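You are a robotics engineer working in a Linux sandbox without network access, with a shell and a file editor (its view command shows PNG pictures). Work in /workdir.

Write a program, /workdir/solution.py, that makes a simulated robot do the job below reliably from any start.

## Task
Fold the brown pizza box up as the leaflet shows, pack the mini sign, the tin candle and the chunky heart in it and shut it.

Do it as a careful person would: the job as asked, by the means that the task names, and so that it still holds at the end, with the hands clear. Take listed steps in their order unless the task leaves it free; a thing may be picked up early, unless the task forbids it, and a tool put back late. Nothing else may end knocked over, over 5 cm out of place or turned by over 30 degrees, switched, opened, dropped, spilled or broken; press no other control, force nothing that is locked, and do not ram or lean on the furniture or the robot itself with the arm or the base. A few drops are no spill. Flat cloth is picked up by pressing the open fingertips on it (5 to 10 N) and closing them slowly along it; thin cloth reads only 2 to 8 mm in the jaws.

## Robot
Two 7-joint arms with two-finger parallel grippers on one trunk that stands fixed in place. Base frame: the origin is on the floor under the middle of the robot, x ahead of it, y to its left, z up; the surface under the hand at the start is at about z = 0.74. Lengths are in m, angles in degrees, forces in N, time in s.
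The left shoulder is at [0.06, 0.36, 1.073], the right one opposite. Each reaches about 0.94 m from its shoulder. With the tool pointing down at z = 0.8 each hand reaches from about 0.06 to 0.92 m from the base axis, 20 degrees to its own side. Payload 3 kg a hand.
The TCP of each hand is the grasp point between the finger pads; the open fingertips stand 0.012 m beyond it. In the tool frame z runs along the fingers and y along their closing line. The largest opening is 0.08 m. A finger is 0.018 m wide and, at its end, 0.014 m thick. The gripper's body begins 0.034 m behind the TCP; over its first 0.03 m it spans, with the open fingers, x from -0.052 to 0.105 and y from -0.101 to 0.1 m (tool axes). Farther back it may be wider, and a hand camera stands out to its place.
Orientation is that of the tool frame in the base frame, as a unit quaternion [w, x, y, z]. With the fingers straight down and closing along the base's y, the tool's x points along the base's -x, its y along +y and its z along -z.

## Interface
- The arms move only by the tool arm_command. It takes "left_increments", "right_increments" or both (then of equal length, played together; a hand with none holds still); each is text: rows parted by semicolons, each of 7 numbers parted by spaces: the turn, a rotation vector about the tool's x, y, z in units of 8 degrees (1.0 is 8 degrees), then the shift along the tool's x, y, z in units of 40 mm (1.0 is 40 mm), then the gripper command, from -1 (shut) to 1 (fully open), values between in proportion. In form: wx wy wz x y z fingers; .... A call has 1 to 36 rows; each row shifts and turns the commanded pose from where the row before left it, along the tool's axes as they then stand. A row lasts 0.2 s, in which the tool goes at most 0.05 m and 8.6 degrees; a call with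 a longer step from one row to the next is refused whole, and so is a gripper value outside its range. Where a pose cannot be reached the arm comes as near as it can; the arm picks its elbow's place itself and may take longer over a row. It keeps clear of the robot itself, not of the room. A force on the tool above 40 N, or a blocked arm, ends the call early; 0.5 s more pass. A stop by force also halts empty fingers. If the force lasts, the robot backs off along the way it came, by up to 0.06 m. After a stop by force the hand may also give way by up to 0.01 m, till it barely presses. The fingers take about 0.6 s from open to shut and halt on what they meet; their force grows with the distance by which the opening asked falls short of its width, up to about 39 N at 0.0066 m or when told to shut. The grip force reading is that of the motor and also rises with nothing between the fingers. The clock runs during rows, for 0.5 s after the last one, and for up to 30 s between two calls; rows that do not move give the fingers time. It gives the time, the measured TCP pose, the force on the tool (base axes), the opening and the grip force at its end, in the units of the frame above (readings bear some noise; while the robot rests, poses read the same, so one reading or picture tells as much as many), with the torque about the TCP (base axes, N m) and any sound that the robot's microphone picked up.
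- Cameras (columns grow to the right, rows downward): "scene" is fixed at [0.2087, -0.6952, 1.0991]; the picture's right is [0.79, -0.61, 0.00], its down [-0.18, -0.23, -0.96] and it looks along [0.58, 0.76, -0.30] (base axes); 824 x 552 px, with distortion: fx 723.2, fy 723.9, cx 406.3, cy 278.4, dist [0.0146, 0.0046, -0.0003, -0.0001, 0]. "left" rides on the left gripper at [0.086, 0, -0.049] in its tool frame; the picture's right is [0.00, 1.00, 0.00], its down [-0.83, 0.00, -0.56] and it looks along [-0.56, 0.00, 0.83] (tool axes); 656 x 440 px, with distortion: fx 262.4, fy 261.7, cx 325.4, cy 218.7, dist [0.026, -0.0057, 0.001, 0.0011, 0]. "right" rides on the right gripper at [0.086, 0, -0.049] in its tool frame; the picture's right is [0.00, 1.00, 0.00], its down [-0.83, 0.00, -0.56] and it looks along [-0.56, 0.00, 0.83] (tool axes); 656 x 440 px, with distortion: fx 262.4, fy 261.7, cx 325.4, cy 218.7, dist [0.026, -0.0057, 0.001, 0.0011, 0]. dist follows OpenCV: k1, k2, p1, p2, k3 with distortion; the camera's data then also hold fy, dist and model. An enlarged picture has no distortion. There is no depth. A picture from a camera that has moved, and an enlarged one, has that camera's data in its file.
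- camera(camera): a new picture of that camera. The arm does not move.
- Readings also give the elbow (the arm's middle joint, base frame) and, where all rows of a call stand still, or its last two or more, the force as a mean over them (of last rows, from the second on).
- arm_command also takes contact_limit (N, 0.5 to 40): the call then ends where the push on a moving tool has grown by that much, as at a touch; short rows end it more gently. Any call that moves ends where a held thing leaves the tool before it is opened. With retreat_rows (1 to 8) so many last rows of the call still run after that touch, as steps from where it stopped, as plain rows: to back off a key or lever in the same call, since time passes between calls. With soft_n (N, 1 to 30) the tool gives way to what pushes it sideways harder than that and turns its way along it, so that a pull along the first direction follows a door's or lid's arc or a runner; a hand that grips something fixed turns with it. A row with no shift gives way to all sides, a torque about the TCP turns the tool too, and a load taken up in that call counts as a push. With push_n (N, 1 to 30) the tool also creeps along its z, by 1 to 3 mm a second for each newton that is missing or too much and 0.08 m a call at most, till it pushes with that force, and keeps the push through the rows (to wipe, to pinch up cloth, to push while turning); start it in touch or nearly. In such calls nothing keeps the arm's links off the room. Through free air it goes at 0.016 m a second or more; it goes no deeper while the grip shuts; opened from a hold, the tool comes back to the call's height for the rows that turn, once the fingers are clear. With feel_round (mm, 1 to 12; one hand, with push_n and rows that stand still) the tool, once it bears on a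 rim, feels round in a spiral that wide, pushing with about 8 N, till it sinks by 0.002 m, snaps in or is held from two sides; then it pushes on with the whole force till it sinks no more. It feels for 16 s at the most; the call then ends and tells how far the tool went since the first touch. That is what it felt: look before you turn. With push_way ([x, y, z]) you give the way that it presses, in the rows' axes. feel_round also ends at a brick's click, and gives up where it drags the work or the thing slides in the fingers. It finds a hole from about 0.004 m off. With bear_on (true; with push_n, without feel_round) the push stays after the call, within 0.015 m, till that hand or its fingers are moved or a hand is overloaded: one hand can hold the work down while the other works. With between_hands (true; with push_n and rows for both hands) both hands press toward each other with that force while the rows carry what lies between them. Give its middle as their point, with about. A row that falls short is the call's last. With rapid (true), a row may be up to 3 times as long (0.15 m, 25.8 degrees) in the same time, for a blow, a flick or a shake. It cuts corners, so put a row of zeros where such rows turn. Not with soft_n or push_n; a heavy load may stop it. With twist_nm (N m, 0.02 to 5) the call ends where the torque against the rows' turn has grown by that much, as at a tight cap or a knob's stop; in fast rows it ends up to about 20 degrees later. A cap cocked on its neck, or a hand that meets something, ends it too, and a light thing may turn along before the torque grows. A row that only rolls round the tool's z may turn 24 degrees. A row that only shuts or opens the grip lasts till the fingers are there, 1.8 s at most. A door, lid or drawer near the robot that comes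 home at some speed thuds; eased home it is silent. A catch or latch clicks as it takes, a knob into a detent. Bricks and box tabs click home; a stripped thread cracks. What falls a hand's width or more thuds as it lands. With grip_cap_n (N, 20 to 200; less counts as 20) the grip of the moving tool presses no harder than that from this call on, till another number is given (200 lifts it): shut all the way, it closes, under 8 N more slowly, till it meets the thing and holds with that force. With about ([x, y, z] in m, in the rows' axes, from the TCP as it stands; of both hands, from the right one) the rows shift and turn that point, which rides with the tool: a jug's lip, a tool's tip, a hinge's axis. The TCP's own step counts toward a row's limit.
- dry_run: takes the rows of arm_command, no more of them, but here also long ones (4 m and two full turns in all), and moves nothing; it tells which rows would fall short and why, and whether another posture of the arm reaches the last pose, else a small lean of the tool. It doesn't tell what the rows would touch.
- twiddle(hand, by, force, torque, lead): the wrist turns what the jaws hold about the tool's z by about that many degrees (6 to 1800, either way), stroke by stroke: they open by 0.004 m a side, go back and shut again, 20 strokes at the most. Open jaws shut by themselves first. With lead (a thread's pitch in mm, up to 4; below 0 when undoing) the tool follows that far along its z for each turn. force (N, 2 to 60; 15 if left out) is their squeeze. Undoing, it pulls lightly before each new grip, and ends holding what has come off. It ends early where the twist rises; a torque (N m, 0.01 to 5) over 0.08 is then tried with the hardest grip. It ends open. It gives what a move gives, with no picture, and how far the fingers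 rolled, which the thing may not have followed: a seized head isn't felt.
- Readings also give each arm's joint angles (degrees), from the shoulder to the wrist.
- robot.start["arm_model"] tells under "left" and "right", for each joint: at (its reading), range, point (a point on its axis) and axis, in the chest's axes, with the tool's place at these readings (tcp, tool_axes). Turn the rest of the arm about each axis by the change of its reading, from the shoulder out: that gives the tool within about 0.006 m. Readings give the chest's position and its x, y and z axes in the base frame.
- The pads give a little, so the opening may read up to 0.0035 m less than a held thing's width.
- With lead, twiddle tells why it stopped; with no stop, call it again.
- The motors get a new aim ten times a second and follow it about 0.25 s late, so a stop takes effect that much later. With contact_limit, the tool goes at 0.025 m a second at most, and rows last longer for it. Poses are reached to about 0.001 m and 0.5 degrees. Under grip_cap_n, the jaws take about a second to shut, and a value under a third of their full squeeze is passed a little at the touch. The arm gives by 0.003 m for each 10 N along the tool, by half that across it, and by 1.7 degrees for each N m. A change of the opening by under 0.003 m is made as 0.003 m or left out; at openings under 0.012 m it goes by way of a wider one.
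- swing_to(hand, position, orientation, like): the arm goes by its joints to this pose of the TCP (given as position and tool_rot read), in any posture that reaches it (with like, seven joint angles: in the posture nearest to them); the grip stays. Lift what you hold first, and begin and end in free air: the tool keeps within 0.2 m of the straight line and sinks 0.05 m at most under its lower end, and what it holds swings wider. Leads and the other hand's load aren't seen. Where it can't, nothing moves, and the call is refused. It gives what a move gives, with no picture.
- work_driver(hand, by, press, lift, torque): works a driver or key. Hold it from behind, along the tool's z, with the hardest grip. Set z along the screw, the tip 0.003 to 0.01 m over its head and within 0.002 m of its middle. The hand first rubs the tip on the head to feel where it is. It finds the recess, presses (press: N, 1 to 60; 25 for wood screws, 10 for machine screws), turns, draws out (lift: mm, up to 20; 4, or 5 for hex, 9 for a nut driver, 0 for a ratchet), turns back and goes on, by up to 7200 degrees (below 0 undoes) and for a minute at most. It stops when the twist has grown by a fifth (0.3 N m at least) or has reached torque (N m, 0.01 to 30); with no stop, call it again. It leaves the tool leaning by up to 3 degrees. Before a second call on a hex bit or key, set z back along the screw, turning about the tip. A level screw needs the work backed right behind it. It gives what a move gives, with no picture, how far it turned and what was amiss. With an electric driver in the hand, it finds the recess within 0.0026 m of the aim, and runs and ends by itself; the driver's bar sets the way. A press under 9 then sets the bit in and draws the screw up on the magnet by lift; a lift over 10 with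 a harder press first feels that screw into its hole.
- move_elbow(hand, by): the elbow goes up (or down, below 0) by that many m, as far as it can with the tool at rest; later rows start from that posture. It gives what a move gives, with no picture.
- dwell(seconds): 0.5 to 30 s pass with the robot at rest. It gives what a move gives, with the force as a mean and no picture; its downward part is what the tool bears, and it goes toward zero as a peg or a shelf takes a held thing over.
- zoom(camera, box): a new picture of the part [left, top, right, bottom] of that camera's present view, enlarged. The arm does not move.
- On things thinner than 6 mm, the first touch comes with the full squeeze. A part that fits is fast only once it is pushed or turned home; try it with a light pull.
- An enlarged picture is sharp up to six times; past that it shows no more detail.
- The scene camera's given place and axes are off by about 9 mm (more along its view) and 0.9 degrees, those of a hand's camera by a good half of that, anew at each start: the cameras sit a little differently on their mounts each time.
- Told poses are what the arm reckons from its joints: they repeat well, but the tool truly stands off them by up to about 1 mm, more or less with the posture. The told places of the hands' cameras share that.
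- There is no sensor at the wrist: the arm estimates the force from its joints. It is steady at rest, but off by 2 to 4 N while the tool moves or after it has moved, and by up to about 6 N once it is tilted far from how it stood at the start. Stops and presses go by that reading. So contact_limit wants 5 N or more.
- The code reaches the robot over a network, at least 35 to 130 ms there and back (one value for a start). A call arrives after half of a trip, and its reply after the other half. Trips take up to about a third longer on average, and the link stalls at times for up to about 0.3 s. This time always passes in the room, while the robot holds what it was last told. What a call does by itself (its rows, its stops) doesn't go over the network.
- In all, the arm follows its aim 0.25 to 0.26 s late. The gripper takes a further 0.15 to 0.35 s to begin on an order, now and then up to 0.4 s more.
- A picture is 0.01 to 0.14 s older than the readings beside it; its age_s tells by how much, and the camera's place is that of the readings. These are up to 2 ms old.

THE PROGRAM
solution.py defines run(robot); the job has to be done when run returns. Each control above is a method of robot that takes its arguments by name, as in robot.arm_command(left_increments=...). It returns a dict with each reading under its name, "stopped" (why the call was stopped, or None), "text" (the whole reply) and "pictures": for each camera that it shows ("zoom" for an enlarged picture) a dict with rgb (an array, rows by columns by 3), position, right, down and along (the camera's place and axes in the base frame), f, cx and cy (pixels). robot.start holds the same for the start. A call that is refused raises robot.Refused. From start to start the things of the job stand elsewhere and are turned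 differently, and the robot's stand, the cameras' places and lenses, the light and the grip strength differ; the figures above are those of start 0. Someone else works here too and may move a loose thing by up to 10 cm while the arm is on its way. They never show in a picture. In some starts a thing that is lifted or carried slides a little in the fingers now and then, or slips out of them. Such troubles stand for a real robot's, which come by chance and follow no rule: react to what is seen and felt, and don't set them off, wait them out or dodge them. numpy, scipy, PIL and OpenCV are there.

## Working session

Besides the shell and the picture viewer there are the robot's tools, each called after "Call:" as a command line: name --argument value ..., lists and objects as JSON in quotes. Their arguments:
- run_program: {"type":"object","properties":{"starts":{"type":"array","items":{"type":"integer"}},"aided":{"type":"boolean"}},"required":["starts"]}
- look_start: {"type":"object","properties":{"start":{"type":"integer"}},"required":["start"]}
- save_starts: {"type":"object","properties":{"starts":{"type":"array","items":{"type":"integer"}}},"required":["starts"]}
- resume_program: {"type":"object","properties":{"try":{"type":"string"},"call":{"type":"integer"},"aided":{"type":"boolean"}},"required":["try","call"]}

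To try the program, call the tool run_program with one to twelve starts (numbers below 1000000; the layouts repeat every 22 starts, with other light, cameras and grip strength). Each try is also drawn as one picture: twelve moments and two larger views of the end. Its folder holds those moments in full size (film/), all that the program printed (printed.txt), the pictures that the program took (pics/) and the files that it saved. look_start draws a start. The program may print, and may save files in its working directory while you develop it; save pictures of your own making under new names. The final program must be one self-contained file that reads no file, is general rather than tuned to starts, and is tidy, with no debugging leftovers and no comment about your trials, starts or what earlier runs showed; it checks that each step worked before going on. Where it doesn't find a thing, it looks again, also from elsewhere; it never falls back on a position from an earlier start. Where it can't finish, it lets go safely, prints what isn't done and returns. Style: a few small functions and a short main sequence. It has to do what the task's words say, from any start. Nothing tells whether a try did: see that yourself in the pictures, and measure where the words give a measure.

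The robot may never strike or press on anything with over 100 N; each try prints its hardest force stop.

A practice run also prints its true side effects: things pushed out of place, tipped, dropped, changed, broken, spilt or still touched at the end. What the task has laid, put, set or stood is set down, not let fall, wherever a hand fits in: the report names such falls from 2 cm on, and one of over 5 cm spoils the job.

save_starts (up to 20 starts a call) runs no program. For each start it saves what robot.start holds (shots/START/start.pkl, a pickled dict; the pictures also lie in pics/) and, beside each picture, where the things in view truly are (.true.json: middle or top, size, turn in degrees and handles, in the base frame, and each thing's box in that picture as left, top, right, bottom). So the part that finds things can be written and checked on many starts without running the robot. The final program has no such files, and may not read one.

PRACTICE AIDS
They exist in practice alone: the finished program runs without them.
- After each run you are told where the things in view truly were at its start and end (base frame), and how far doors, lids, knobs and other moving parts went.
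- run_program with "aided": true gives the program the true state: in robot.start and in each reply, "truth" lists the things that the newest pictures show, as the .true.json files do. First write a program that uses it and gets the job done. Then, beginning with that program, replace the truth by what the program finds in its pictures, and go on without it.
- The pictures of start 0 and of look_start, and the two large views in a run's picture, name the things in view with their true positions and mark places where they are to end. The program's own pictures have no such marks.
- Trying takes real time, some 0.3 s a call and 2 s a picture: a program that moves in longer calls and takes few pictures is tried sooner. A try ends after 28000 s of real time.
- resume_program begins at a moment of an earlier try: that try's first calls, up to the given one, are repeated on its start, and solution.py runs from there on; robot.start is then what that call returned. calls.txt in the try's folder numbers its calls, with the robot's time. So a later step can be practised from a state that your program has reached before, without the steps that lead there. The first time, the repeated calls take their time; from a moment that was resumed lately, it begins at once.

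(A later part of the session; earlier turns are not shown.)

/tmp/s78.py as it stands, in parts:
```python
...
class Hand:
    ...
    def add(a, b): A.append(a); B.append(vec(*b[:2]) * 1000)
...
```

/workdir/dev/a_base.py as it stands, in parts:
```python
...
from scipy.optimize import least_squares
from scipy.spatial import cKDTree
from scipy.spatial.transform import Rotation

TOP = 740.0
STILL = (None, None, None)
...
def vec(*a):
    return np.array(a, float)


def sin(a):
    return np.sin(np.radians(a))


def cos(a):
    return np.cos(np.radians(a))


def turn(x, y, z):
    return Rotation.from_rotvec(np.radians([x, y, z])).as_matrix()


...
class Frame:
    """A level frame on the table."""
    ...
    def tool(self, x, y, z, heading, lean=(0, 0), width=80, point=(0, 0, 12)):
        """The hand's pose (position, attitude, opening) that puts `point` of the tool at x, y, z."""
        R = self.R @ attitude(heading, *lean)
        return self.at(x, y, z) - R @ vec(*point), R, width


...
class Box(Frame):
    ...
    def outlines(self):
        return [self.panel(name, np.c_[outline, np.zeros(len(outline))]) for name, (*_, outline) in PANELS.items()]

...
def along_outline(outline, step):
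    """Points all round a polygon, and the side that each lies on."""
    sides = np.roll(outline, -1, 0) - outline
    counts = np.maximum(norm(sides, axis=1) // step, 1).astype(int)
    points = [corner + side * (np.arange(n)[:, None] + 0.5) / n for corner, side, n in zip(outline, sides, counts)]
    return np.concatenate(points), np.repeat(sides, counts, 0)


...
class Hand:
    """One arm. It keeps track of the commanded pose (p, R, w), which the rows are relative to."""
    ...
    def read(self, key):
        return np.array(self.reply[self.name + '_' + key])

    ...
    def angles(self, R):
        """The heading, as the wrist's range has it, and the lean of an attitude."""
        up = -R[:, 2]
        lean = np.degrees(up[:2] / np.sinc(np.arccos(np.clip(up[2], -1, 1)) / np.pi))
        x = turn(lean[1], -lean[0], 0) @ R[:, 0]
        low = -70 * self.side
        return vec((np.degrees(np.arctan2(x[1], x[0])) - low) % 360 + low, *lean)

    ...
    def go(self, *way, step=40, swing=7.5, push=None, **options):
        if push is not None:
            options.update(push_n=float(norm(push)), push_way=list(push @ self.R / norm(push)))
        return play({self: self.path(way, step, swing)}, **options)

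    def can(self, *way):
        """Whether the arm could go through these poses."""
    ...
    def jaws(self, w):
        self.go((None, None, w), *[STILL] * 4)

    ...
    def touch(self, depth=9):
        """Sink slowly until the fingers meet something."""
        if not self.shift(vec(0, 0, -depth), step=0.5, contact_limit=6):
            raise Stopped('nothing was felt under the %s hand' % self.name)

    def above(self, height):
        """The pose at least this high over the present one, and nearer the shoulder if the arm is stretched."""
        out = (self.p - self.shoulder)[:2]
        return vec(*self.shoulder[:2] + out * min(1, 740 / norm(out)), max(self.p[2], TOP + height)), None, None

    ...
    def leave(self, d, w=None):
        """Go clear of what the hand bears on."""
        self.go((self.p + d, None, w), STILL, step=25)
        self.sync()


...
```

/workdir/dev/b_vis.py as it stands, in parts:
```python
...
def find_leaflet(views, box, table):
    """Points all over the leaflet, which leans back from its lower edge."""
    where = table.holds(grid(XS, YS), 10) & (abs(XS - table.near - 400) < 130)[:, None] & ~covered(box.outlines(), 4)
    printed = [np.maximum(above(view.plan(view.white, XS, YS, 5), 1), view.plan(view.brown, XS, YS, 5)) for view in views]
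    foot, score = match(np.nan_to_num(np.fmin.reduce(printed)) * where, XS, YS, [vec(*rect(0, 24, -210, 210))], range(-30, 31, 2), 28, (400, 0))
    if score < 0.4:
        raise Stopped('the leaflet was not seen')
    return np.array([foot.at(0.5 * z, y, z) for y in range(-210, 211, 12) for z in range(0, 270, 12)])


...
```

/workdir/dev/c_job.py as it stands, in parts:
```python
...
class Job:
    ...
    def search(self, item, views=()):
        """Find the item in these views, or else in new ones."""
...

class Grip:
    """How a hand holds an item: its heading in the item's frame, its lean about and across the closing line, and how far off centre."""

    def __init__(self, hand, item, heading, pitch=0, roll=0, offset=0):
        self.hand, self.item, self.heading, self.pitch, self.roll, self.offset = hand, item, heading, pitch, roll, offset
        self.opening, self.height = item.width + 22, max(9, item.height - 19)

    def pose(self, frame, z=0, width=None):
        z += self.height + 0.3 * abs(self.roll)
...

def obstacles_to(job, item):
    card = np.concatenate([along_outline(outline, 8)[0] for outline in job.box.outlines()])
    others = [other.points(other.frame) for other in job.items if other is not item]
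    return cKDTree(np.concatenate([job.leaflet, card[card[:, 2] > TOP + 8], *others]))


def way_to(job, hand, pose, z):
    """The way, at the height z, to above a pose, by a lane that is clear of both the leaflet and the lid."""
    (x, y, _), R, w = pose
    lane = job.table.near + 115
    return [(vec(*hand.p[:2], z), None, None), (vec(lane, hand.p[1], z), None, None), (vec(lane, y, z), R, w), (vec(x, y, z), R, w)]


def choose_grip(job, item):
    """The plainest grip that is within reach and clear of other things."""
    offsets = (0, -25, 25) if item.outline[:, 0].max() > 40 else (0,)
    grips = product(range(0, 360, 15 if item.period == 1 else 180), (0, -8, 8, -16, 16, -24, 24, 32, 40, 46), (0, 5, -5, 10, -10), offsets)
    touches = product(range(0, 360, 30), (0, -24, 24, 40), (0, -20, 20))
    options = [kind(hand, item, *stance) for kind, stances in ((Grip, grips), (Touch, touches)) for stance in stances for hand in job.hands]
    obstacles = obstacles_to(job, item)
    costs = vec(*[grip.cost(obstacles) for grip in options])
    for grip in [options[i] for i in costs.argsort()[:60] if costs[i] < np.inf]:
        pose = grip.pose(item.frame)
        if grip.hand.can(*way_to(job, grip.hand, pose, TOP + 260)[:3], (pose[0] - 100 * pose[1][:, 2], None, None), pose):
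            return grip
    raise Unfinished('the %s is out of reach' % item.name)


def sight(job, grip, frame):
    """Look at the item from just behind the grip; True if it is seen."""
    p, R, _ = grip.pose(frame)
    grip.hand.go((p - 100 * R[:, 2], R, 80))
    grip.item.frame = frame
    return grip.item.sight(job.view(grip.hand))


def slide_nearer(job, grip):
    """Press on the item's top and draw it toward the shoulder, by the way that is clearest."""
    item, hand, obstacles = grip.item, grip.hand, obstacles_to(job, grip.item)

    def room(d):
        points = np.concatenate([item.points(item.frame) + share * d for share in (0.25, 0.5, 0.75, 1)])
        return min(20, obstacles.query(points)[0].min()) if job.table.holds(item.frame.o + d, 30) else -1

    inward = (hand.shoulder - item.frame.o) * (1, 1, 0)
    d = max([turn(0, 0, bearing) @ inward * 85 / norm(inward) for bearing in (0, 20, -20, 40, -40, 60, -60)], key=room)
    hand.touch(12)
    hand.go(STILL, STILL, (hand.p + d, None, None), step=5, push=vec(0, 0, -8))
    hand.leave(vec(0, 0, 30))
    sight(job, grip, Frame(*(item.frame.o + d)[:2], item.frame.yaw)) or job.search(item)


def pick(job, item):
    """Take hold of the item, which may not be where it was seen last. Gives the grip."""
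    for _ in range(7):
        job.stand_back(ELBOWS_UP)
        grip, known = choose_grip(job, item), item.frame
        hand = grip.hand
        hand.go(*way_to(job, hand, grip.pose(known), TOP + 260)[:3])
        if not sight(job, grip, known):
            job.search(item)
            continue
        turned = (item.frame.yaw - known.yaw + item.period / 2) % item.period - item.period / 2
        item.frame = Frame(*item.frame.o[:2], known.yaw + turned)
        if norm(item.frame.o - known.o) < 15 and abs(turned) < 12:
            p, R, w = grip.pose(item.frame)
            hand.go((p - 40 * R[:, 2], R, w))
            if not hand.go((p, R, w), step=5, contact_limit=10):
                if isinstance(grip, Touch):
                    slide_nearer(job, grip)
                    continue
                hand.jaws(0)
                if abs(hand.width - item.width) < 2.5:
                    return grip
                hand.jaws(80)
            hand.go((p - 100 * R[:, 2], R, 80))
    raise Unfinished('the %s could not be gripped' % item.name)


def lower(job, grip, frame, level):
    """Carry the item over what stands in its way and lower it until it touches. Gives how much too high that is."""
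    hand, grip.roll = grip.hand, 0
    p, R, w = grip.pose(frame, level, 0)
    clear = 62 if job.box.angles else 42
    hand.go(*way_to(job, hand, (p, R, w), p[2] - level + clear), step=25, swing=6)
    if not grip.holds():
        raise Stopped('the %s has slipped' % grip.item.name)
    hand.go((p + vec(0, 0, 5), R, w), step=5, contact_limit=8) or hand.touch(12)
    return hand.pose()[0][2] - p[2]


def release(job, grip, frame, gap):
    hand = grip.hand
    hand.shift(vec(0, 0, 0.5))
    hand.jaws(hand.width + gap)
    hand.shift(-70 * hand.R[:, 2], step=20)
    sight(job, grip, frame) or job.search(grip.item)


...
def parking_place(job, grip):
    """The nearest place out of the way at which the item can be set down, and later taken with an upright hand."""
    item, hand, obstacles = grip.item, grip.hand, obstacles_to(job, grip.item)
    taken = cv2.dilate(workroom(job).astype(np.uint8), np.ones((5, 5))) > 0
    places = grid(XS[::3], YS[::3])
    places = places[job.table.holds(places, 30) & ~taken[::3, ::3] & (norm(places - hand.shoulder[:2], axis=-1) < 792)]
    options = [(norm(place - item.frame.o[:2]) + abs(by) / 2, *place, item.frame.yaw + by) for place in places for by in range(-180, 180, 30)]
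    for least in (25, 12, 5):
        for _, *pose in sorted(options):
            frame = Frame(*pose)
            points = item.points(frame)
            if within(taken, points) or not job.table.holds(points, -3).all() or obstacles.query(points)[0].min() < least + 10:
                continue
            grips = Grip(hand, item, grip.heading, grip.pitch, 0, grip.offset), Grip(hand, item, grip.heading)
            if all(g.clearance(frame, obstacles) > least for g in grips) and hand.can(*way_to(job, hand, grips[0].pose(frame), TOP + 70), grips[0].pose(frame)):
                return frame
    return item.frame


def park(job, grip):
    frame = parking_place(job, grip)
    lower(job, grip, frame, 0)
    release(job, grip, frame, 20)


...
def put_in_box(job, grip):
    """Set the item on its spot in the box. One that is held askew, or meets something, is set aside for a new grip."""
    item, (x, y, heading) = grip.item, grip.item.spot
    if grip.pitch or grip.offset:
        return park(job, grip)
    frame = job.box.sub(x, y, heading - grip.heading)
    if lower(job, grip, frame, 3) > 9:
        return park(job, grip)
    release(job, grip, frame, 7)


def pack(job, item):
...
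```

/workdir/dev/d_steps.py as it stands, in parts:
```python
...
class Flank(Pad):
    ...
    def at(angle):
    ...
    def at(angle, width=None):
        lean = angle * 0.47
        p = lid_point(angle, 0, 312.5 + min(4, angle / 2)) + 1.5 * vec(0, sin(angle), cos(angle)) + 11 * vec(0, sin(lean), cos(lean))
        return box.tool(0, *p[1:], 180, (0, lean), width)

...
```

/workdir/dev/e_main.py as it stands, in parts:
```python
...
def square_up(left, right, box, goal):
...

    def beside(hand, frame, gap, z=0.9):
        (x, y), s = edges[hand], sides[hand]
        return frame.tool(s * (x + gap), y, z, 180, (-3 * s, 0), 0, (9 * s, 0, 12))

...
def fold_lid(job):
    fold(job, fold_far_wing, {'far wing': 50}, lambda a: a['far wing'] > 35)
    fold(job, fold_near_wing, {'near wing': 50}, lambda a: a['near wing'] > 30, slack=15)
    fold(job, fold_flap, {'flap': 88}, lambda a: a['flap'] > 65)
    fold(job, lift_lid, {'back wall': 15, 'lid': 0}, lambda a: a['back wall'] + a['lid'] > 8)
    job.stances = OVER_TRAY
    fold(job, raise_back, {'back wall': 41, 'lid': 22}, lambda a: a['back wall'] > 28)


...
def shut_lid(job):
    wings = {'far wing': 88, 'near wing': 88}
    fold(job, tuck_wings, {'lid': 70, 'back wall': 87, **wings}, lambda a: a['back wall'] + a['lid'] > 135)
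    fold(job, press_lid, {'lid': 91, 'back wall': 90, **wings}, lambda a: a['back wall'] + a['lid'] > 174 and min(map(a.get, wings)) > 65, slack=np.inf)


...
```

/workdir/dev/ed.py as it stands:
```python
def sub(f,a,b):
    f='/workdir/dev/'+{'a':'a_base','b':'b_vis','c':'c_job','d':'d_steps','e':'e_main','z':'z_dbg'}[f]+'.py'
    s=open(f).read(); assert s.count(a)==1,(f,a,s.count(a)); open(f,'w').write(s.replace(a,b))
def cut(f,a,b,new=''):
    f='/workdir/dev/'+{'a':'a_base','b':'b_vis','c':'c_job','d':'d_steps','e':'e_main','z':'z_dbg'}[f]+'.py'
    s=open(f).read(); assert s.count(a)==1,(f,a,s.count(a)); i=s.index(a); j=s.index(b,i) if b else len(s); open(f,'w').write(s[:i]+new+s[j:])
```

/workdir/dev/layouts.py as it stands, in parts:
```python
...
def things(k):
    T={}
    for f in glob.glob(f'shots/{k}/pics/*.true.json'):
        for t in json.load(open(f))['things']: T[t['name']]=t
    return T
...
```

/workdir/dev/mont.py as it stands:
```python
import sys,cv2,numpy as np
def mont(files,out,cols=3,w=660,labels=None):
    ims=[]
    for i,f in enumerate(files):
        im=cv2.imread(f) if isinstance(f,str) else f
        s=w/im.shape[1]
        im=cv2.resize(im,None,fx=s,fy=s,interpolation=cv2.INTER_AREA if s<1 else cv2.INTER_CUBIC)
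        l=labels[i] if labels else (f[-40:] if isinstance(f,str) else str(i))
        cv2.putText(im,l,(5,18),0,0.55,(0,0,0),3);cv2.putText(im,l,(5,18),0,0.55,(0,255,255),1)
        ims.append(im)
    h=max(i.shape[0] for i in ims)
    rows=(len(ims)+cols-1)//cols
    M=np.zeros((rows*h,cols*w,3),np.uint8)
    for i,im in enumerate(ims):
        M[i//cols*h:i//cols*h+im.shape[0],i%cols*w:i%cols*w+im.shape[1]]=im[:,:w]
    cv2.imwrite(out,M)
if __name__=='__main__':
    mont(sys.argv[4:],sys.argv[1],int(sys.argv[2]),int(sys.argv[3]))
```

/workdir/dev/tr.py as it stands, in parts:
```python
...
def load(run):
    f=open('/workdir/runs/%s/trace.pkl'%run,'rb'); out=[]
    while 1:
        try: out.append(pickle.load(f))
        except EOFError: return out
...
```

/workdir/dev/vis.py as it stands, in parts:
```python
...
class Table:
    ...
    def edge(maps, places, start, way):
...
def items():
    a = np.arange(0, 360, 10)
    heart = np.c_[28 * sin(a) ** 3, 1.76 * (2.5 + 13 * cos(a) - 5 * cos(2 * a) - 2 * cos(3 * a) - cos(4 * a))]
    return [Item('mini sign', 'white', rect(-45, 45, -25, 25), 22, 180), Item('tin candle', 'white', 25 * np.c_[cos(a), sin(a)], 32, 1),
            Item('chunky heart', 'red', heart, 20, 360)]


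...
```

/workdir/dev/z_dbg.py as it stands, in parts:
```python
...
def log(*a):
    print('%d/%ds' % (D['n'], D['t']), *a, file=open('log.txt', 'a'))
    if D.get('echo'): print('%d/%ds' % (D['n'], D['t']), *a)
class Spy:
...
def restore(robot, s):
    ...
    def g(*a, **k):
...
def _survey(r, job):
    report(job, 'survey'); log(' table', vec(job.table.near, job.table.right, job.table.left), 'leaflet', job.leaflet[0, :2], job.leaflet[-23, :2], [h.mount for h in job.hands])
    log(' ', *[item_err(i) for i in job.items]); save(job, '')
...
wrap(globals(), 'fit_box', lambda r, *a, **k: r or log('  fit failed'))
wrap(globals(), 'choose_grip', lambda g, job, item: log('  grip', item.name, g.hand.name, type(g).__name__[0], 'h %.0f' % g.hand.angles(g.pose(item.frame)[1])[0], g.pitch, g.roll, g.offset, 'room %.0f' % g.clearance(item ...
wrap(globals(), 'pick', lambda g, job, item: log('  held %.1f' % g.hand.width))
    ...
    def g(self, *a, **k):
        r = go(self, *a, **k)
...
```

```bash
cd /workdir && cp -r dev dev_134 2>/dev/null; python3 - <<'E'
exec(open('/workdir/dev/ed.py').read())
cut('c', "class Grip:", "def way_to(", '''# The hand's body, camera and wrist as boxes in the tool's frame, drawn out upward over the last of its way down.
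HAND = [((-30, -101, -190), (30, 101, -34)), ((-52, -30, -200), (105, 30, -50)), ((-50, -50, -380), (50, 50, -100))]


class Grip:
    """How a hand holds an item: upright, at this heading in the item's frame."""

    def __init__(self, hand, item, heading):
        self.hand, self.item, self.heading, self.lean = hand, item, heading, (0, 0)
        self.opening, self.height, self.penalty = item.width + 22, max(9, item.height - 19), 0

    def pose(self, frame, z=0, width=None):
        return frame.sub(0, 0, self.heading).tool(0, 0, z + self.height, 0, self.lean, self.opening if width is None else width)

    def holds(self):
        return self.hand.w == 0 and abs(self.hand.width - self.item.width) < 8

    def clearance(self, frame, obstacles):
        """How far the hand stays off the obstacles; zero if it is out of reach or would meet the table."""
        p, R, w = self.pose(frame)
        to_shoulder = (self.hand.shoulder - p) @ R + (0, 0, 210)
        boxes = vec(*HAND, ((-9, -w / 2 - 15, -34), (9, w / 2 + 15, 12)))
        if np.hypot(norm(to_shoulder[:2]) - 88, to_shoulder[2]) > 705 or p[2] + (boxes * R[2]).min(1).sum(1).min() < TOP + 5:
            return 0
        points = ((obstacles.data - p) @ R)[:, None]
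        return norm(points - np.clip(points, boxes[:, 0], boxes[:, 1]), axis=-1).min()

    def cost(self, obstacles):
        frame = self.item.frame
        room, twist = self.clearance(frame, obstacles), abs(self.hand.angles(self.pose(frame)[1])[0] - 180 + 60 * self.hand.side)
        if room < 6 or twist > 170:
            return np.inf
        return self.penalty + 500 / (min(room, 35) - 5) + twist / 20 + abs(frame.o[1] - self.hand.shoulder[1]) / 5


class Touch(Grip):
    """The shut fingertips just over the item's top, to slide it out of a place where it cannot be gripped."""

    def __init__(self, hand, item, heading, *lean):
        super().__init__(hand, item, heading)
        self.lean, self.opening, self.height = lean, 0, item.height + 4 + abs(sin(lean)) @ (9, 14)
        self.penalty = 150 + norm(lean)


def obstacles_to(job, item, above=8):
    card = np.concatenate([along_outline(outline, 8)[0] for outline in job.box.outlines()])
    others = [other.points(other.frame) for other in job.items if other is not item]
    return cKDTree(np.concatenate([job.leaflet, card[card[:, 2] >= TOP + above], *others]))


''')
cut('c', "def choose_grip(job, item):", "    obstacles = obstacles_to(job, item)\n    costs", '''def choose_grip(job, item):
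    """The plainest grip, or else touch, that is within reach and clear of other things."""
    options = [Grip(hand, item, heading) for hand in job.hands for heading in range(0, 360, 15 if item.period == 1 else 180)]
    options += [Touch(hand, item, *stance) for hand in job.hands for stance in product(range(0, 360, 20), (0, -15, -28, 15, 30, 45), (0, -20, 20))]
''')
cut('c', "def slide_nearer(job, grip):", "def pick(", '''def slide_nearer(job, grip):
    """Press on the item's top and draw it toward the shoulder, by the way that is clearest."""
    item, hand, obstacles = grip.item, grip.hand, obstacles_to(job, grip.item, 0)

    def room(d):
        points = np.concatenate([item.points(item.frame) + share * d for share in np.linspace(0.2, 1, 9)])
        return min(20, obstacles.query(points * (1, 1, 0) + (0, 0, TOP + 8))[0].min()) * job.table.holds(item.frame.o + d, 30)

    inward = (hand.shoulder - item.frame.o) * (1, 1, 0)
    inward *= max(70, norm(inward) - 750) / norm(inward)
    d = max([turn(0, 0, bearing) @ inward for bearing in (0, 15, -15, 30, -30, 45, -45, 60, -60)], key=room)
    hand.touch(12)
    hand.go(STILL, STILL, (hand.p + d, None, None), step=5, push=vec(0, 0, -8))
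    hand.leave(vec(0, 0, 30))
    sight(job, grip, Frame(*(item.frame.o + d)[:2], item.frame.yaw)) or job.search(item)


''')
sub('c', "    hand, grip.roll = grip.hand, 0\n    p, R, w = grip.pose(frame, level, 0)", "    hand, (p, R, w) = grip.hand, grip.pose(frame, level, 0)")
sub('c', "and later taken with an upright hand.", "and later taken again.")
sub('c', """            grips = Grip(hand, item, grip.heading, grip.pitch, 0, grip.offset), Grip(hand, item, grip.heading)
            if all(g.clearance(frame, obstacles) > least for g in grips) and hand.can(*way_to(job, hand, grips[0].pose(frame), TOP + 70), grips[0].pose(frame)):
""", """            if grip.clearance(frame, obstacles) > least and hand.can(*way_to(job, hand, grip.pose(frame), TOP + 70), grip.pose(frame)):
""")
sub('c', "for least in (25, 12, 5):", "for least in (25, 15, 9):")
sub('c', "One that is held askew, or meets something, is set aside for a new grip.", "If it meets something on its way down, set it aside for a new grip.")
sub('c', """    if grip.pitch or grip.offset:
        return park(job, grip)
""", "")
sub('b', '''    """Points all over the leaflet, which leans back from its lower edge."""''', '''    """Points all over the front and the ends of the wedge that the leaflet forms as it leans back from its lower edge."""''')
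sub('b', "    return np.array([foot.at(0.5 * z, y, z) for y in range(-210, 211, 12) for z in range(0, 270, 12)])",
 "    return np.array([foot.at(x, y, z) for x in range(0, 136, 6) for y in range(-216, 217, 12) for z in range(2 * x * (abs(y) < 216), 2 * x + 1, 12)])")
sub('e', "def beside(hand, frame, gap, z=0.9):", "def beside(hand, frame, gap, z=1.7):")
sub('z', "g.pitch, g.roll, g.offset, 'room", "*g.lean, 'room")
sub('z', "job.leaflet[0, :2], job.leaflet[-23, :2]", "job.leaflet[0, :2], job.leaflet[36, :2]")
E
python3 - <<'E'
import glob,re,collections,numpy as np
L=collections.defaultdict(list)
for f in sorted(glob.glob('/workdir/runs/12[3-9]_start*/log.txt')+glob.glob('/workdir/runs/13*_start*/log.txt')):
    mv=''
    for l in open(f):
        r=l.strip().split(' ',1)[1].strip()
        if re.fullmatch(r'\w+',r): mv=r
        if r.startswith('look'):
            for k,a,b in re.findall(r'(\w+)=(-?\d+)\((-?\d*)\)',r): L[mv,k].append('%s/%s'%(a,b))
for k,v in L.items(): print(k,' '.join(v))
E
```

```text
('fold_far_side', 'fs') 88/88 88/86 88/87 88/87 87/87 87/87 88/87 89/88 88/87 88/87 88/87 88/87 88/88 88/87 88/87 88/87 88/87 89/88 88/87 88/87 88/87 88/88 88/87 88/88 88/87
('fold_far_side', 'ffe') -38/-39 -35/-36 -36/-38 -36/-37 -37/-37 -36/-37 -35/-37 -36/-38 -35/-37 -36/-38 -35/-37 -36/-37 -37/-38 -39/-38 -36/-37 -37/-38 -36/-38 -38/-38 -37/-37 -36/-38 -36/-37 -37/-38 -38/-38 -36/-38 -36/-37
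('fold_far_side', 'fbe') -37/ -35/ -37/ -35/ -34/ -36/ -35/ -37/ -36/ -37/ -37/ -36/ -36/ -35/ -35/ -36/ -37/ -37/ -35/ -37/ -35/ -37/ -36/ -37/ -35/
('fold_near_side', 'ns') 84/87 88/86 87/87 92/87 87/86 87/87 89/87 26/23 85/87 88/87 83/87 89/87 87/87 85/87 85/87 88/87 84/87 84/87 85/88 84/87 86/87 86/87 84/87 87/87 86/87 46/ 90/87
('fold_near_side', 'nfe') -36/-36 -37/-36 -36/-37 -40/-37 -37/-35 -34/-37 -39/-37 -5/0 -36/-38 -36/-35 -35/-36 -37/-36 -37/-36 -36/-37 -38/-37 -37/-36 -38/-37 -35/-36 -37/-38 -38/-37 -37/-37 -37/-37 -36/-37 -37/-38 -35/-37 3/0 -38/-36
('fold_near_side', 'nbe') -34/ -20/ -34/ -15/ -19/ -20/ -12/ -1/ -12/ -12/ -10/ -18/ -13/ -34/ -13/ -33/ -11/ -10/ -10/ -34/ -12/ -13/ -10/ -34/ -9/ 0/ -12/
('fold_front_ears', 'ffe') 74/73 68/73 71/74 67/72 70/72 73/73 72/74 67/72 70/74 64/73 64/73 66/72 70/73 72/72 70/73 71/72 68/73 76/73 73/74 69/74 71/72 67/72 73/72 72/73 72/74
('fold_front_ears', 'nfe') 72/72 69/74 68/73 68/72 72/74 71/74 72/72 70/74 61/74 69/74 69/74 71/74 72/74 72/74 68/73 72/74 71/73 72/74 72/73 69/72 72/73 61/74 70/75 71/73 68/73
('crease_front', 'wt') 19/23 10/24 18/16 22/25 10/23 12/24 23/24 11/23 13/24 10/23 10/24 11/17 8/25 20/25 29/25 13/22 10/16 29/23 12/24 12/25 24/24 9/22 13/21 17/23 23/23
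('crease_front', 'FW') 10/6 14/4 15/12 7/4 14/6 13/5 7/5 15/6 13/5 15/6 14/5 16/10 15/5 8/6 6/5 13/6 17/11 6/7 13/5 14/4 5/4 14/6 14/6 10/6 6/5
('crease_front', 'iw') -2/1 -5/3 -7/1 2/3 -5/1 -5/1 0/1 -5/1 -4/3 -6/1 -6/2 -5/1 -7/1 0/1 -3/1 -4/3 -7/1 -4/1 -5/1 -4/1 3/3 -5/1 -6/4 -2/1 1/1
('roll_front', 'FW') 90/89 87/89 86/89 87/89 87/89 87/89 88/89 84/89 86/89 49/50 84/89 84/89 86/89 87/89 88/89 88/89 88/89 98/89 92/89 89/89 84/89 89/89 84/89 88/89 49/50 88/89 90/89
('roll_front', 'wt') 91/87 91/88 91/87 91/88 91/86 91/87 91/88 91/86 91/87 22/30 91/87 91/87 91/87 91/88 91/88 91/89 91/87 2/87 91/87 91/88 91/91 91/88 86/87 91/87 21/34 91/88 91/88
('roll_front', 'iw') 89/92 89/91 89/92 89/91 89/93 89/92 89/92 89/93 89/92 51/44 89/92 89/92 89/92 89/91 89/91 0/91 89/92 71/92 89/92 89/91 89/88 89/91 89/92 89/92 50/36 89/91 89/91
('fold_back_ears', 'fbe') 90/ 90/ 91/ 90/ 89/ 89/ 91/ 90/ 90/ 90/ 90/ 90/ 90/ 89/ 90/ 90/ 90/ 90/ 90/ 91/ 90/ 90/ 90/ 91/ 90/
('fold_back_ears', 'nbe') 90/ 90/ 90/ 90/ 90/ 90/ 90/ 90/ 90/ 90/ 90/ 90/ 90/ 90/ 90/ 90/ 90/ 90/ 90/ 90/ 90/ 90/ 90/ 90/ 90/
('fold_far_wing', 'fw') 54/55 51/52 51/53 52/54 51/52 50/52 55/56 51/54 52/54 49/52 50/54 1/0 51/53 52/53 52/53 53/54 53/54 52/55 51/53 54/55 50/53 53/54 50/53 54/54 50/52 52/54
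('fold_near_wing', 'nw') 47/50 47/51 45/50 48/51 47/50 50/52 46/48 47/52 48/50 47/50 48/50 49/51 49/51 50/51 46/48 50/51 46/49 48/50 50/52 44/49 50/52 39/43 50/53 45/49 47/48
('fold_flap', 'flap') 88/94 93/94 91/95 89/95 95/94 105/95 84/95 76/94 91/94 93/95 90/94 92/95 91/94 89/94 89/94 89/94 94/94 3/0 93/95 88/94 85/94 94/94 97/94 92/95 91/94 88/95
('lift_lid', 'bw') 18/ 18/ 16/ 18/ 19/ 19/ 14/ 17/ 17/ 17/ 19/ 18/ 18/ 19/ 17/ 17/ 19/ 16/ 18/ 17/ 18/ 19/ 18/ 17/ 17/
('lift_lid', 'lid') -3/-1 -4/-1 -2/-1 -4/-1 -5/-1 -5/-1 0/-1 -5/-1 -3/-1 -3/-1 -4/-1 -4/-1 -4/-1 -5/-1 -2/-1 -3/-1 -4/-1 -1/-1 -4/-1 -4/-1 -3/-1 -4/-1 -4/-1 -3/-1 -3/-1
('raise_back', 'bw') 38/ 39/ 36/ 37/ 39/ 38/ 10/ 36/ 39/ 39/ 38/ 39/ 16/ 40/ 37/ 40/ 37/ 39/ 39/ 38/ 39/ 36/ 39/ 40/ 38/ 36/ 37/
('raise_back', 'lid') 19/17 17/16 20/17 18/17 17/16 17/16 3/-2 20/16 17/17 16/16 18/17 16/16 -5/-2 16/17 18/16 17/17 20/16 17/17 17/16 17/16 17/16 20/16 17/17 17/17 18/16 20/17 20/17
('tuck_wings', 'lid') 73/74 68/69 68/68 94/97 69/69 70/65 73/74 74/71 61/61 58/58 26/25 74/74 91/90 75/72 71/71 70/71 72/72 72/72 74/71 69/70 70/70 71/71 16/16 17/16 18/16 17/17 73/72 73/72 68/69
('tuck_wings', 'bw') 86/ 91/ 89/ 51/48 86/ 81/ 86/ 82/ 83/ 68/68 36/ 86/ 55/57 87/90 90/ 91/ 90/ 90/ 87/ 91/ 90/ 90/ 34/ 36/ 35/ 36/ 88/ 89/ 90/
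('tuck_wings', 'fw') 87/87 49/87 38/87 6/95 11/88 6/88 88/87 87/90 32/88 86/83 49/54 87/87 35/96 42/87 40/87 39/87 41/87 42/87 41/87 87/87 87/87 41/87 53/53 80/53 80/53 80/57 41/87 41/87 86/87
('tuck_wings', 'nw') 88/87 88/87 88/87 88/95 86/88 87/88 88/87 88/88 88/88 87/83 51/52 88/87 88/96 88/87 89/87 88/87 90/87 88/87 89/87 88/87 88/87 88/87 41/44 42/44 41/44 44/44 89/87 87/87 88/87
('press_lid', 'lid') 88/92 86/92 72/92 67/92 76/92 88/92 100/97 100/97 97/97 99/97 71/69 70/69 70/69 69/69 71/65 88/92 93/92 88/92 90/92 98/99 99/98 99/98 98/98 88/84 89/84 89/84 89/84 90/92 89/92 87/92 91/92 88/92 90/92 87/92 90/92 89/92 97/92 90/92 87/92
('press_lid', 'bw') 90/ -4/ -9/ -11/ 0/ 90/ 45/48 44/48 49/ 46/ 84/ 85/ 85/ 86/ 80/ 91/ 87/ 91/ 90/ 66/ 65/ 66/ 67/ 76/80 76/ 76/ 76/ 92/90 89/ 90/ 88/ 90/ 88/ 91/ 91/ 89/ 83/ 92/ 91/
('press_lid', 'fw') 88/88 14/95 87/95 86/95 84/95 17/88 88/88 87/88 86/88 88/88 87/88 88/88 88/88 88/88 70/101 84/101 79/101 79/101 69/101 82/101 83/101 82/101 88/88 87/88 87/88 87/88 87/88 88/88 87/88 88/88 87/88 88/88 88/88 87/88
('press_lid', 'nw') 87/88 89/95 88/95 88/95 88/95 90/88 89/88 89/88 89/88 86/88 89/88 81/88 88/88 88/88 57/101 78/101 99/101 98/101 57/101 70/101 86/101 81/101 88/88 89/88 88/88 81/88 89/88 88/88 88/88 88/88 89/88 81/88 88/88 88/88
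('', 'lid') 71/70 81/79 19/16 23/21 25/23
('', 'bw') 89/90 75/77 36/ 34/ 34/
('', 'fw') 86/87 86/98
('', 'nw') 89/87 89/98
```

```bash
cd /workdir && python3 - <<'E'
exec(open('/workdir/dev/ed.py').read())
cut('c', "def obstacles_to(", "def way_to(", '''def obstacles_to(job, item):
    card = [along_outline(outline, 8)[0] for outline in job.box.outlines()]
    return np.concatenate([job.leaflet, *card, *[other.points(other.frame) for other in job.items if other is not item]])


def gap(points, obstacles):
    """How far things on the table are from these points, seen from above."""
    return cdist(points[:, :2], obstacles[obstacles[:, 2] < TOP + 40, :2]).min()


''')
sub('c', "points = ((obstacles.data - p) @ R)[:, None]", "points = ((obstacles[obstacles[:, 2] > TOP + 7] - p) @ R)[:, None]")
sub('c', "obstacles_to(job, grip.item, 0)", "obstacles_to(job, grip.item)")
sub('c', """        points = np.concatenate([item.points(item.frame) + share * d for share in np.linspace(0.2, 1, 9)])
        return min(20, obstacles.query(points * (1, 1, 0) + (0, 0, TOP + 8))[0].min()) * job.table.holds(item.frame.o + d, 30)
""", """        points = np.concatenate([item.points(item.frame) + share * d for share in np.linspace(0.2, 1, 9)])
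        return min(20, gap(points, obstacles)) * job.table.holds(item.frame.o + d, 30)
""")
sub('c', "obstacles.query(points)[0].min() < least + 10", "gap(points, obstacles) < least + 10")
sub('c', "def release(job, grip, frame, gap):", "def release(job, grip, frame, slack):")
sub('c', "hand.jaws(hand.width + gap)", "hand.jaws(hand.width + slack)")
sub('a', "from scipy.spatial import cKDTree\n", "from scipy.spatial.distance import cdist\n")
sub('e', "a['far wing'] > 35", "a['far wing'] > 36")
sub('e', "a['near wing'] > 30", "a['near wing'] > 36")
E
grep -n cKDTree dev/[a-e]_*.py; cat > dev/g3.py <<'E'
# which grip would be chosen for each item if it were moved anywhere within 10 cm
exec(open('/workdir/dev/off2.py').read())
class R0:
    start = {h+'_'+k: v for h in ('left','right') for k, v in (('width',.08),('position',[.5,0,1]),('tool_rot',[0,0,1,0]))}
    Refused = Exception
Hand.can = lambda *a: True
rng = np.random.default_rng(0)
log = lambda *a: None
seen = set()
for f in sorted(glob.glob('/workdir/runs/1[23]*_start*/state_6.pkl'))[::-1]:
    n = int(f.split('start')[1].split('/')[0]) % 22
    if n in seen: continue
    seen.add(n)
    job = restore(R0, pickle.load(open(f, 'rb')))
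    foot = job.leaflet[:37]
    if len(job.leaflet) < 1000:
        a, b = job.leaflet[0], job.leaflet[-23]; foot = Frame(*((a + b) / 2)[:2], np.degrees(np.arctan2(*(b - a)[1::-1])) - 90)
        job.leaflet = np.array([foot.at(x, y, z) for x in range(0, 136, 6) for y in range(-216, 217, 12) for z in range(2 * x * (abs(y) < 216), 2 * x + 1, 12)])
    out = []
    for item in job.items:
        f0 = item.frame; res = ''
        t0 = time.time()
        for k in range(9):
            d = 0 if k == 0 else 95
            item.frame = Frame(f0.o[0] + d * cos(45 * k), f0.o[1] + d * sin(45 * k), f0.yaw)
            if k and (not job.table.holds(item.frame.o, 20) or gap(item.points(item.frame), obstacles_to(job, item)) < 10): res += '.'; continue
            try:
                g = choose_grip(job, item); res += type(g).__name__[0]
                if k == 0 and res == 'T': res += str(g.lean) + 'r%.0f ' % g.clearance(item.frame, obstacles_to(job, item))
            except Unfinished: res += 'X'
        item.frame = f0; out.append('%s %s %s' % (item.name.split()[1], f0.o[:2].round(), res))
    print(n, *out, '%.2fs' % ((time.time() - t0) / 9))
E
python3 dev/g3.py
```

```text
20 sign [ 619. -364.] G.......G candle [ 919. -346.] T(15, -20)r138 XTTGT.XX heart [818. 316.] G...G..TT 0.07s
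19 sign [ 536. -373.] G........ candle [ 873. -310.] T(15, 0)r31 ...G...X heart [713. 260.] GGGGG...T 0.12s
8 sign [ 611. -372.] G..GGGGG. candle [ 929. -333.] T(30, 0)r40 X...TTXX heart [639. 252.] G...GG..G 0.10s
18 sign [ 576. -287.] G..GGG.G. candle [ 911. -265.] T(15, -20)r82 XTTGGTXX heart [598. 361.] G...G...G 0.07s
17 sign [ 565. -311.] G.....G.. candle [ 876. -435.] T(15, 0)r142 T..G...X heart [639. 240.] GG.GGG..G 0.14s
16 sign [ 510. -320.] G........ candle [ 846. -257.] T(15, 0)r70 ....GTTT heart [731. 366.] G...G..GG 0.08s
4 sign [ 578. -480.] G........ candle [ 555. -354.] G.G...... heart [830. 225.] GT.GGGTTT 0.14s
3 sign [ 881. -268.] T(15, 0)r29 ....GTXX candle [ 521. -262.] G.G...GGG heart [555. 321.] GG.G.G... 0.10s
15 sign [ 867. -296.] T(15, 0)r27 ...GG.TX candle [ 505. -265.] G.....GG. heart [629. 357.] G...GG..G 0.09s
12 sign [ 594. -384.] G........ candle [ 586. -283.] G........ heart [771. 315.] G...GGGTT 0.12s
11 sign [ 589. -266.] G.....G.. candle [ 910. -366.] T(0, -20)r136 XT.G...X heart [663. 317.] G...GG.GG 0.12s
1 sign [ 565. -411.] G........ candle [ 688. -425.] GGG.....G heart [796. 261.] G...G...T 0.06s
21 sign [ 923. -335.] T(15, -20)r59 ..TGT.XX candle [ 696. -377.] G...G...G heart [673. 330.] G...G...G 0.05s
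2 sign [ 581. -242.] G......GG candle [ 815. -269.] G.GGG.... heart [874. 363.] T(15, 0)r162 T.G...TX 0.07s
0 sign [ 620. -330.] G........ candle [ 753. -322.] GG......T heart [871. 328.] T(15, 0)r218 T.GG..TX 0.10s
9 sign [ 628. -231.] G...G.... candle [ 902. -213.] T(0, -20)r82 XT.....X heart [753. 411.] GGGGG..TT 0.14s
7 sign [ 699. -481.] GG.G..... candle [ 900. -380.] T(0, -20)r99 XTGGG.XX heart [800. 249.] G...G..TT 0.07s
5 sign [ 639. -451.] G......G. candle [ 807. -432.] GT...G.TT heart [717. 237.] G...G...G 0.07s
14 sign [ 639. -411.] G........ candle [ 737. -363.] GG......G heart [904. 316.] T(0, 20)r62 ...GGT.X 0.07s
13 sign [ 700. -328.] GG...G.GG candle [ 947. -294.] T(45, 0)r63 X.TTTTXX heart [758. 306.] G...G..GT 0.08s
6 sign [ 616. -325.] G...G...G candle [ 843. -316.] G..GG...T heart [661. 348.] G...G..GG 0.09s
10 sign [ 566. -314.] G..G..... candle [ 847. -295.] T(15, 0)r86 T...G.TT heart [565. 319.] GG.G.G..G 0.13s
```

```bash
cd /workdir && python3 - <<'E'
exec(open('/workdir/dev/ed.py').read())
sub('c', "(0, -15, -28, 15, 30, 45), (0, -20, 20))", "(0, -15, -28, 15, 30, 45, 60), (0, -20, 20))")
E
python3 dev/g3.py | grep X | cut -c1-150; ls runs/136_start30/state_3* runs/136_start41/state_3*; sh dev/build res 136_start41 318 <<'E'
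def go(job):
    for item in job.items: pack(job, item)
    shut_lid(job)
E
```

```text
20 sign [ 619. -364.] G.......G candle [ 919. -346.] T(15, -20)r138 XTTGT.XX heart [818. 316.] G...G..TT 0.08s
19 sign [ 536. -373.] G........ candle [ 873. -310.] T(15, 0)r31 ...G...X heart [713. 260.] GGGGG...T 0.16s
8 sign [ 611. -372.] G..GGGGG. candle [ 929. -333.] T(30, 0)r40 X...TTXX heart [639. 252.] G...GG..G 0.13s
18 sign [ 576. -287.] G..GGG.G. candle [ 911. -265.] T(15, -20)r82 XTTGGTXX heart [598. 361.] G...G...G 0.08s
17 sign [ 565. -311.] G.....G.. candle [ 876. -435.] T(15, 0)r142 T..G...X heart [639. 240.] GG.GGG..G 0.18s
3 sign [ 881. -268.] T(15, 0)r29 ....GTXX candle [ 521. -262.] G.G...GGG heart [555. 321.] GG.G.G... 0.12s
15 sign [ 867. -296.] T(15, 0)r27 ...GG.TX candle [ 505. -265.] G.....GG. heart [629. 357.] G...GG..G 0.10s
11 sign [ 589. -266.] G.....G.. candle [ 910. -366.] T(0, -20)r136 XT.G...X heart [663. 317.] G...GG.GG 0.12s
21 sign [ 923. -335.] T(15, -20)r59 ..TGT.XX candle [ 696. -377.] G...G...G heart [673. 330.] G...G...G 0.07s
2 sign [ 581. -242.] G......GG candle [ 815. -269.] G.GGG.... heart [874. 363.] T(15, 0)r162 T.G...TX 0.07s
0 sign [ 620. -330.] G........ candle [ 753. -322.] GG......T heart [871. 328.] T(15, 0)r218 T.GG..TX 0.10s
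9 sign [ 628. -231.] G...G.... candle [ 902. -213.] T(0, -20)r82 XT.....X heart [753. 411.] GGGGG..TT 0.14s
7 sign [ 699. -481.] GG.G..... candle [ 900. -380.] T(0, -20)r99 XTGGG.XX heart [800. 249.] G...G..TT 0.08s
14 sign [ 639. -411.] G........ candle [ 737. -363.] GG......G heart [904. 316.] T(0, 20)r62 ...GGT.X 0.09s
13 sign [ 700. -328.] GG...G.GG candle [ 947. -294.] T(45, 0)r63 X.TTTTXX heart [758. 306.] G...G..GT 0.10s
runs/136_start30/state_318.pkl
runs/136_start30/state_338.pkl
runs/136_start30/state_35.pkl
runs/136_start30/state_358.pkl
runs/136_start30/state_377.pkl
runs/136_start30/state_392.pkl
runs/136_start41/state_304.pkl
runs/136_start41/state_318.pkl
runs/136_start41/state_337.pkl
runs/136_start41/state_357.pkl
runs/136_start41/state_376.pkl
runs/136_start41/state_393.pkl
```

Call:
resume_program --try "136_start41" --call 318 --aided true

```text
start 41: the program ran to its end; ended at 1013 s after 132 calls; force stops 2, the hardest at 40 N; side effects: none; picture: runs/139_start41/film.png
truly, at the start (base frame, m): brown pizza box middle [0.608, 0.016, 0.741], turned -173.0 degrees; mini sign middle [0.538, -0.375, 0.751], turned -118.0 degrees; brown pizza box inside top [0.608, 0.014, 0.743], turned -173.0 degrees; tin candle middle [0.875, -0.31, 0.756], turned -101.0 degrees; chunky heart middle [0.712, 0.261, 0.75], turned -158.0 degrees; brown pizza box lid flap middle [0.647, -0.314, 0.741], turned to 0.0 degrees (shut 90.0, open 0.0); brown pizza box lid middle [0.635, -0.209, 0.741], turned to 0.0 degrees (shut 90.0, open 0.0); brown pizza box right lid wing middle [0.535, -0.224, 0.741], turned to 0.0 degrees (shut 90.0, open 0.0); brown pizza box inner wall middle [0.588, 0.185, 0.741], turned to 0.0 degrees (shut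 90.0, open 0.0); brown pizza box wall top middle [0.591, 0.158, 0.741], turned to -0.0 degrees (shut 90.0, open 0.0); brown pizza box left lid wing middle [0.735, -0.2, 0.741], turned to 0.0 degrees (shut 90.0, open 0.0); brown pizza box front wall middle [0.594, 0.131, 0.741], turned to -0.0 degrees (shut 90.0, open 0.0); brown pizza box left front ear middle [0.704, 0.146, 0.741], turned to -0.0 degrees (shut 90.0, open 0.0); brown pizza box back wall middle [0.622, -0.099, 0.741], turned to -0.0 degrees (shut 90.0, open 0.0); brown pizza box right front ear middle [0.484, 0.12, 0.741], turned to -0.0 degrees (shut 90.0, open 0.0); brown pizza box right back ear middle [0.512, -0.111, 0.741], turned to 0.0 degrees (shut 90.0, open 0.0)
truly, at the end (base frame, m): brown pizza box middle [0.536, -0.03, 0.741], turned 121.0 degrees; brown pizza box lid middle [0.532, -0.033, 0.786], turned to 91.7 degrees (shut 90.0, open 0.0); brown pizza box wall top middle [0.612, 0.015, 0.79], turned to 84.7 degrees (shut 90.0, open 0.0); brown pizza box right lid wing middle [0.492, 0.039, 0.767], turned to 87.7 degrees (shut 90.0, open 0.0); brown pizza box right side middle [0.491, 0.044, 0.766], turned to 89.4 degrees (shut 90.0, open 0.0); brown pizza box left lid wing middle [0.577, -0.102, 0.767], turned to 87.7 degrees (shut 90.0, open 0.0); brown pizza box left side middle [0.581, -0.105, 0.766], turned to 89.4 degrees (shut 90.0, open 0.0); brown pizza box inner wall middle [0.609, 0.013, 0.766], turned to 94.4 degrees (shut 90.0, open 0.0); brown pizza box lid flap middle [0.604, 0.011, 0.763], turned to 94.1 degrees (shut 90.0, open 0.0); brown pizza box front wall middle [0.615, 0.017, 0.766], turned to 89.4 degrees (shut 90.0, open 0.0); brown pizza box left back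 ear middle [0.491, -0.127, 0.766], turned to 90.0 degrees (shut 90.0, open 0.0); brown pizza box back wall middle [0.458, -0.077, 0.766], turned to 90.5 degrees (shut 90.0, open 0.0); box leaflet middle [0.92, -0.015, 0.873], turned -86.0 degrees; tea towel middle [0.608, -0.557, 0.757], its own corners [[0.734, -0.555, 0.742], [0.639, -0.547, 0.741], [0.485, -0.625, 0.741], [0.557, -0.516, 0.755]], 19% lying open
truly, parts that move: brown pizza box lid flap turns from 90 (shut) to 0 (open) degrees: 0 at the start, 0 to 172 on the way, 94.1 at the end; brown pizza box lid turns from 90 (shut) to 0 (open) degrees: 0 at the start, -1.1 to 91.7 on the way, 91.7 at the end; brown pizza box right lid wing turns from 90 (shut) to 0 (open) degrees: 0 at the start, 0 to 94.6 on the way, 87.7 at the end; brown pizza box inner wall turns from 90 (shut) to 0 (open) degrees: 0 at the start, 0 to 115.8 on the way, 94.4 at the end; brown pizza box wall top turns from 90 (shut) to 0 (open) degrees: -0 at the start, -0 to 89.3 on the way, 84.7 at the end; brown pizza box left lid wing turns from 90 (shut) to 0 (open) degrees: 0 at the start, 0 to 100 on the way, 87.7 at the end; brown pizza box front wall turns from 90 (shut) to 0 (open) degrees: -0 at the start, -0 to 91.3 on the way, 89.4 at the end; brown pizza box left front ear turns from 90 (shut) to 0 (open) degrees: -0 at the start, -76.8 to 97.1 on the way, 89.6 at the end
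320/751s   grip mini sign right G h 180 0 0 room 59
323/757s   sight mini sign True [ 510.6 -354.9    1.5] err [-0.4  1.1  0.5]
326/762s   held 49.3
329/774s   lowered -0.6 [562.3 -46.   30.2] w 49.3
334/779s   sight mini sign True [563.9 -43.8  28.5] err [-0.1  3.2 -0.5]
337/783s  look [531.7 -31.5 -59.8] err [ 0.7 -0.2 -0.3] 
339/788s   grip tin candle right T h 240 15 0 room 36
342/793s   sight tin candle True [ 870.9 -308.8    0. ] err [-4.1  1.2  0. ]
349/807s   sight tin candle True [ 802.6 -312.3    0. ] err [-3.4  2.7  0. ]
351/810s   grip tin candle right G h 240 0 0 room 43
354/814s   sight tin candle True [ 802.8 -313.5    0. ] err [-3.2  1.5  0. ]
357/820s   held 52.7
360/832s   lowered 0.3 [532.2  17.3  60.2] w 52.7
365/838s   sight tin candle True [528.4  20.8   0. ] err [-5.6  2.8  0. ]
368/841s  look [531.3 -31.7 -59.7] err [ 0.2 -0.3 -0.2] 
370/846s   grip chunky heart left T h 126 15 0 room 35
373/851s   sight chunky heart True [807.9 246.1 205.5] err [ 1.9 -0.9  0.5]
377/862s   STOP stopped in row 16 (left hand): the force on the tool passed its limit at 40 N (the readings are from after the stop); the commanded pose is now the me 
385/872s   searched chunky heart [765.9 256.5 210. ] err [ 0.9 -1.5  0. ]
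388/876s  look [531.3 -31.6 -59.9] err [ 0.3 -0.3 -0.4] 
390/881s   grip chunky heart left T h 130 0 0 room 47
393/885s   sight chunky heart True [766.8 257.3 210. ] err [ 1.8 -0.7  0. ]
400/900s   sight chunky heart True [718.4 263.6 211.5] err [ 2.4 -1.4 -0.5]
402/903s   grip chunky heart left G h 32 0 0 room 24
405/909s   sight chunky heart True [715.9 263.8 211.5] err [-0.1 -1.2 -0.5]
408/914s   held 48.6
411/927s   lowered 0.8 [ 477.6  -32.7 -149.9] w 48.6
416/933s   sight chunky heart True [475.1 -35.2 207. ] err [-1.9 -3.2 -2. ]
419/937s  look [531.8 -31.8 -60. ] err [ 0.7 -0.5 -0.5] 
419/937s tuck_wings
434/977s  look [533.3 -30.7 -60.3] err [ 0.1  1.3 -0.4] lid=71(71) bw=90() fw=40(87) nw=88(87)
434/977s press_lid
450/1012s  look [535.5 -29.1 -60.7] err [-0.8  1.1 -1.6] lid=91(92) bw=92() fw=88(88) nw=88(88)
```

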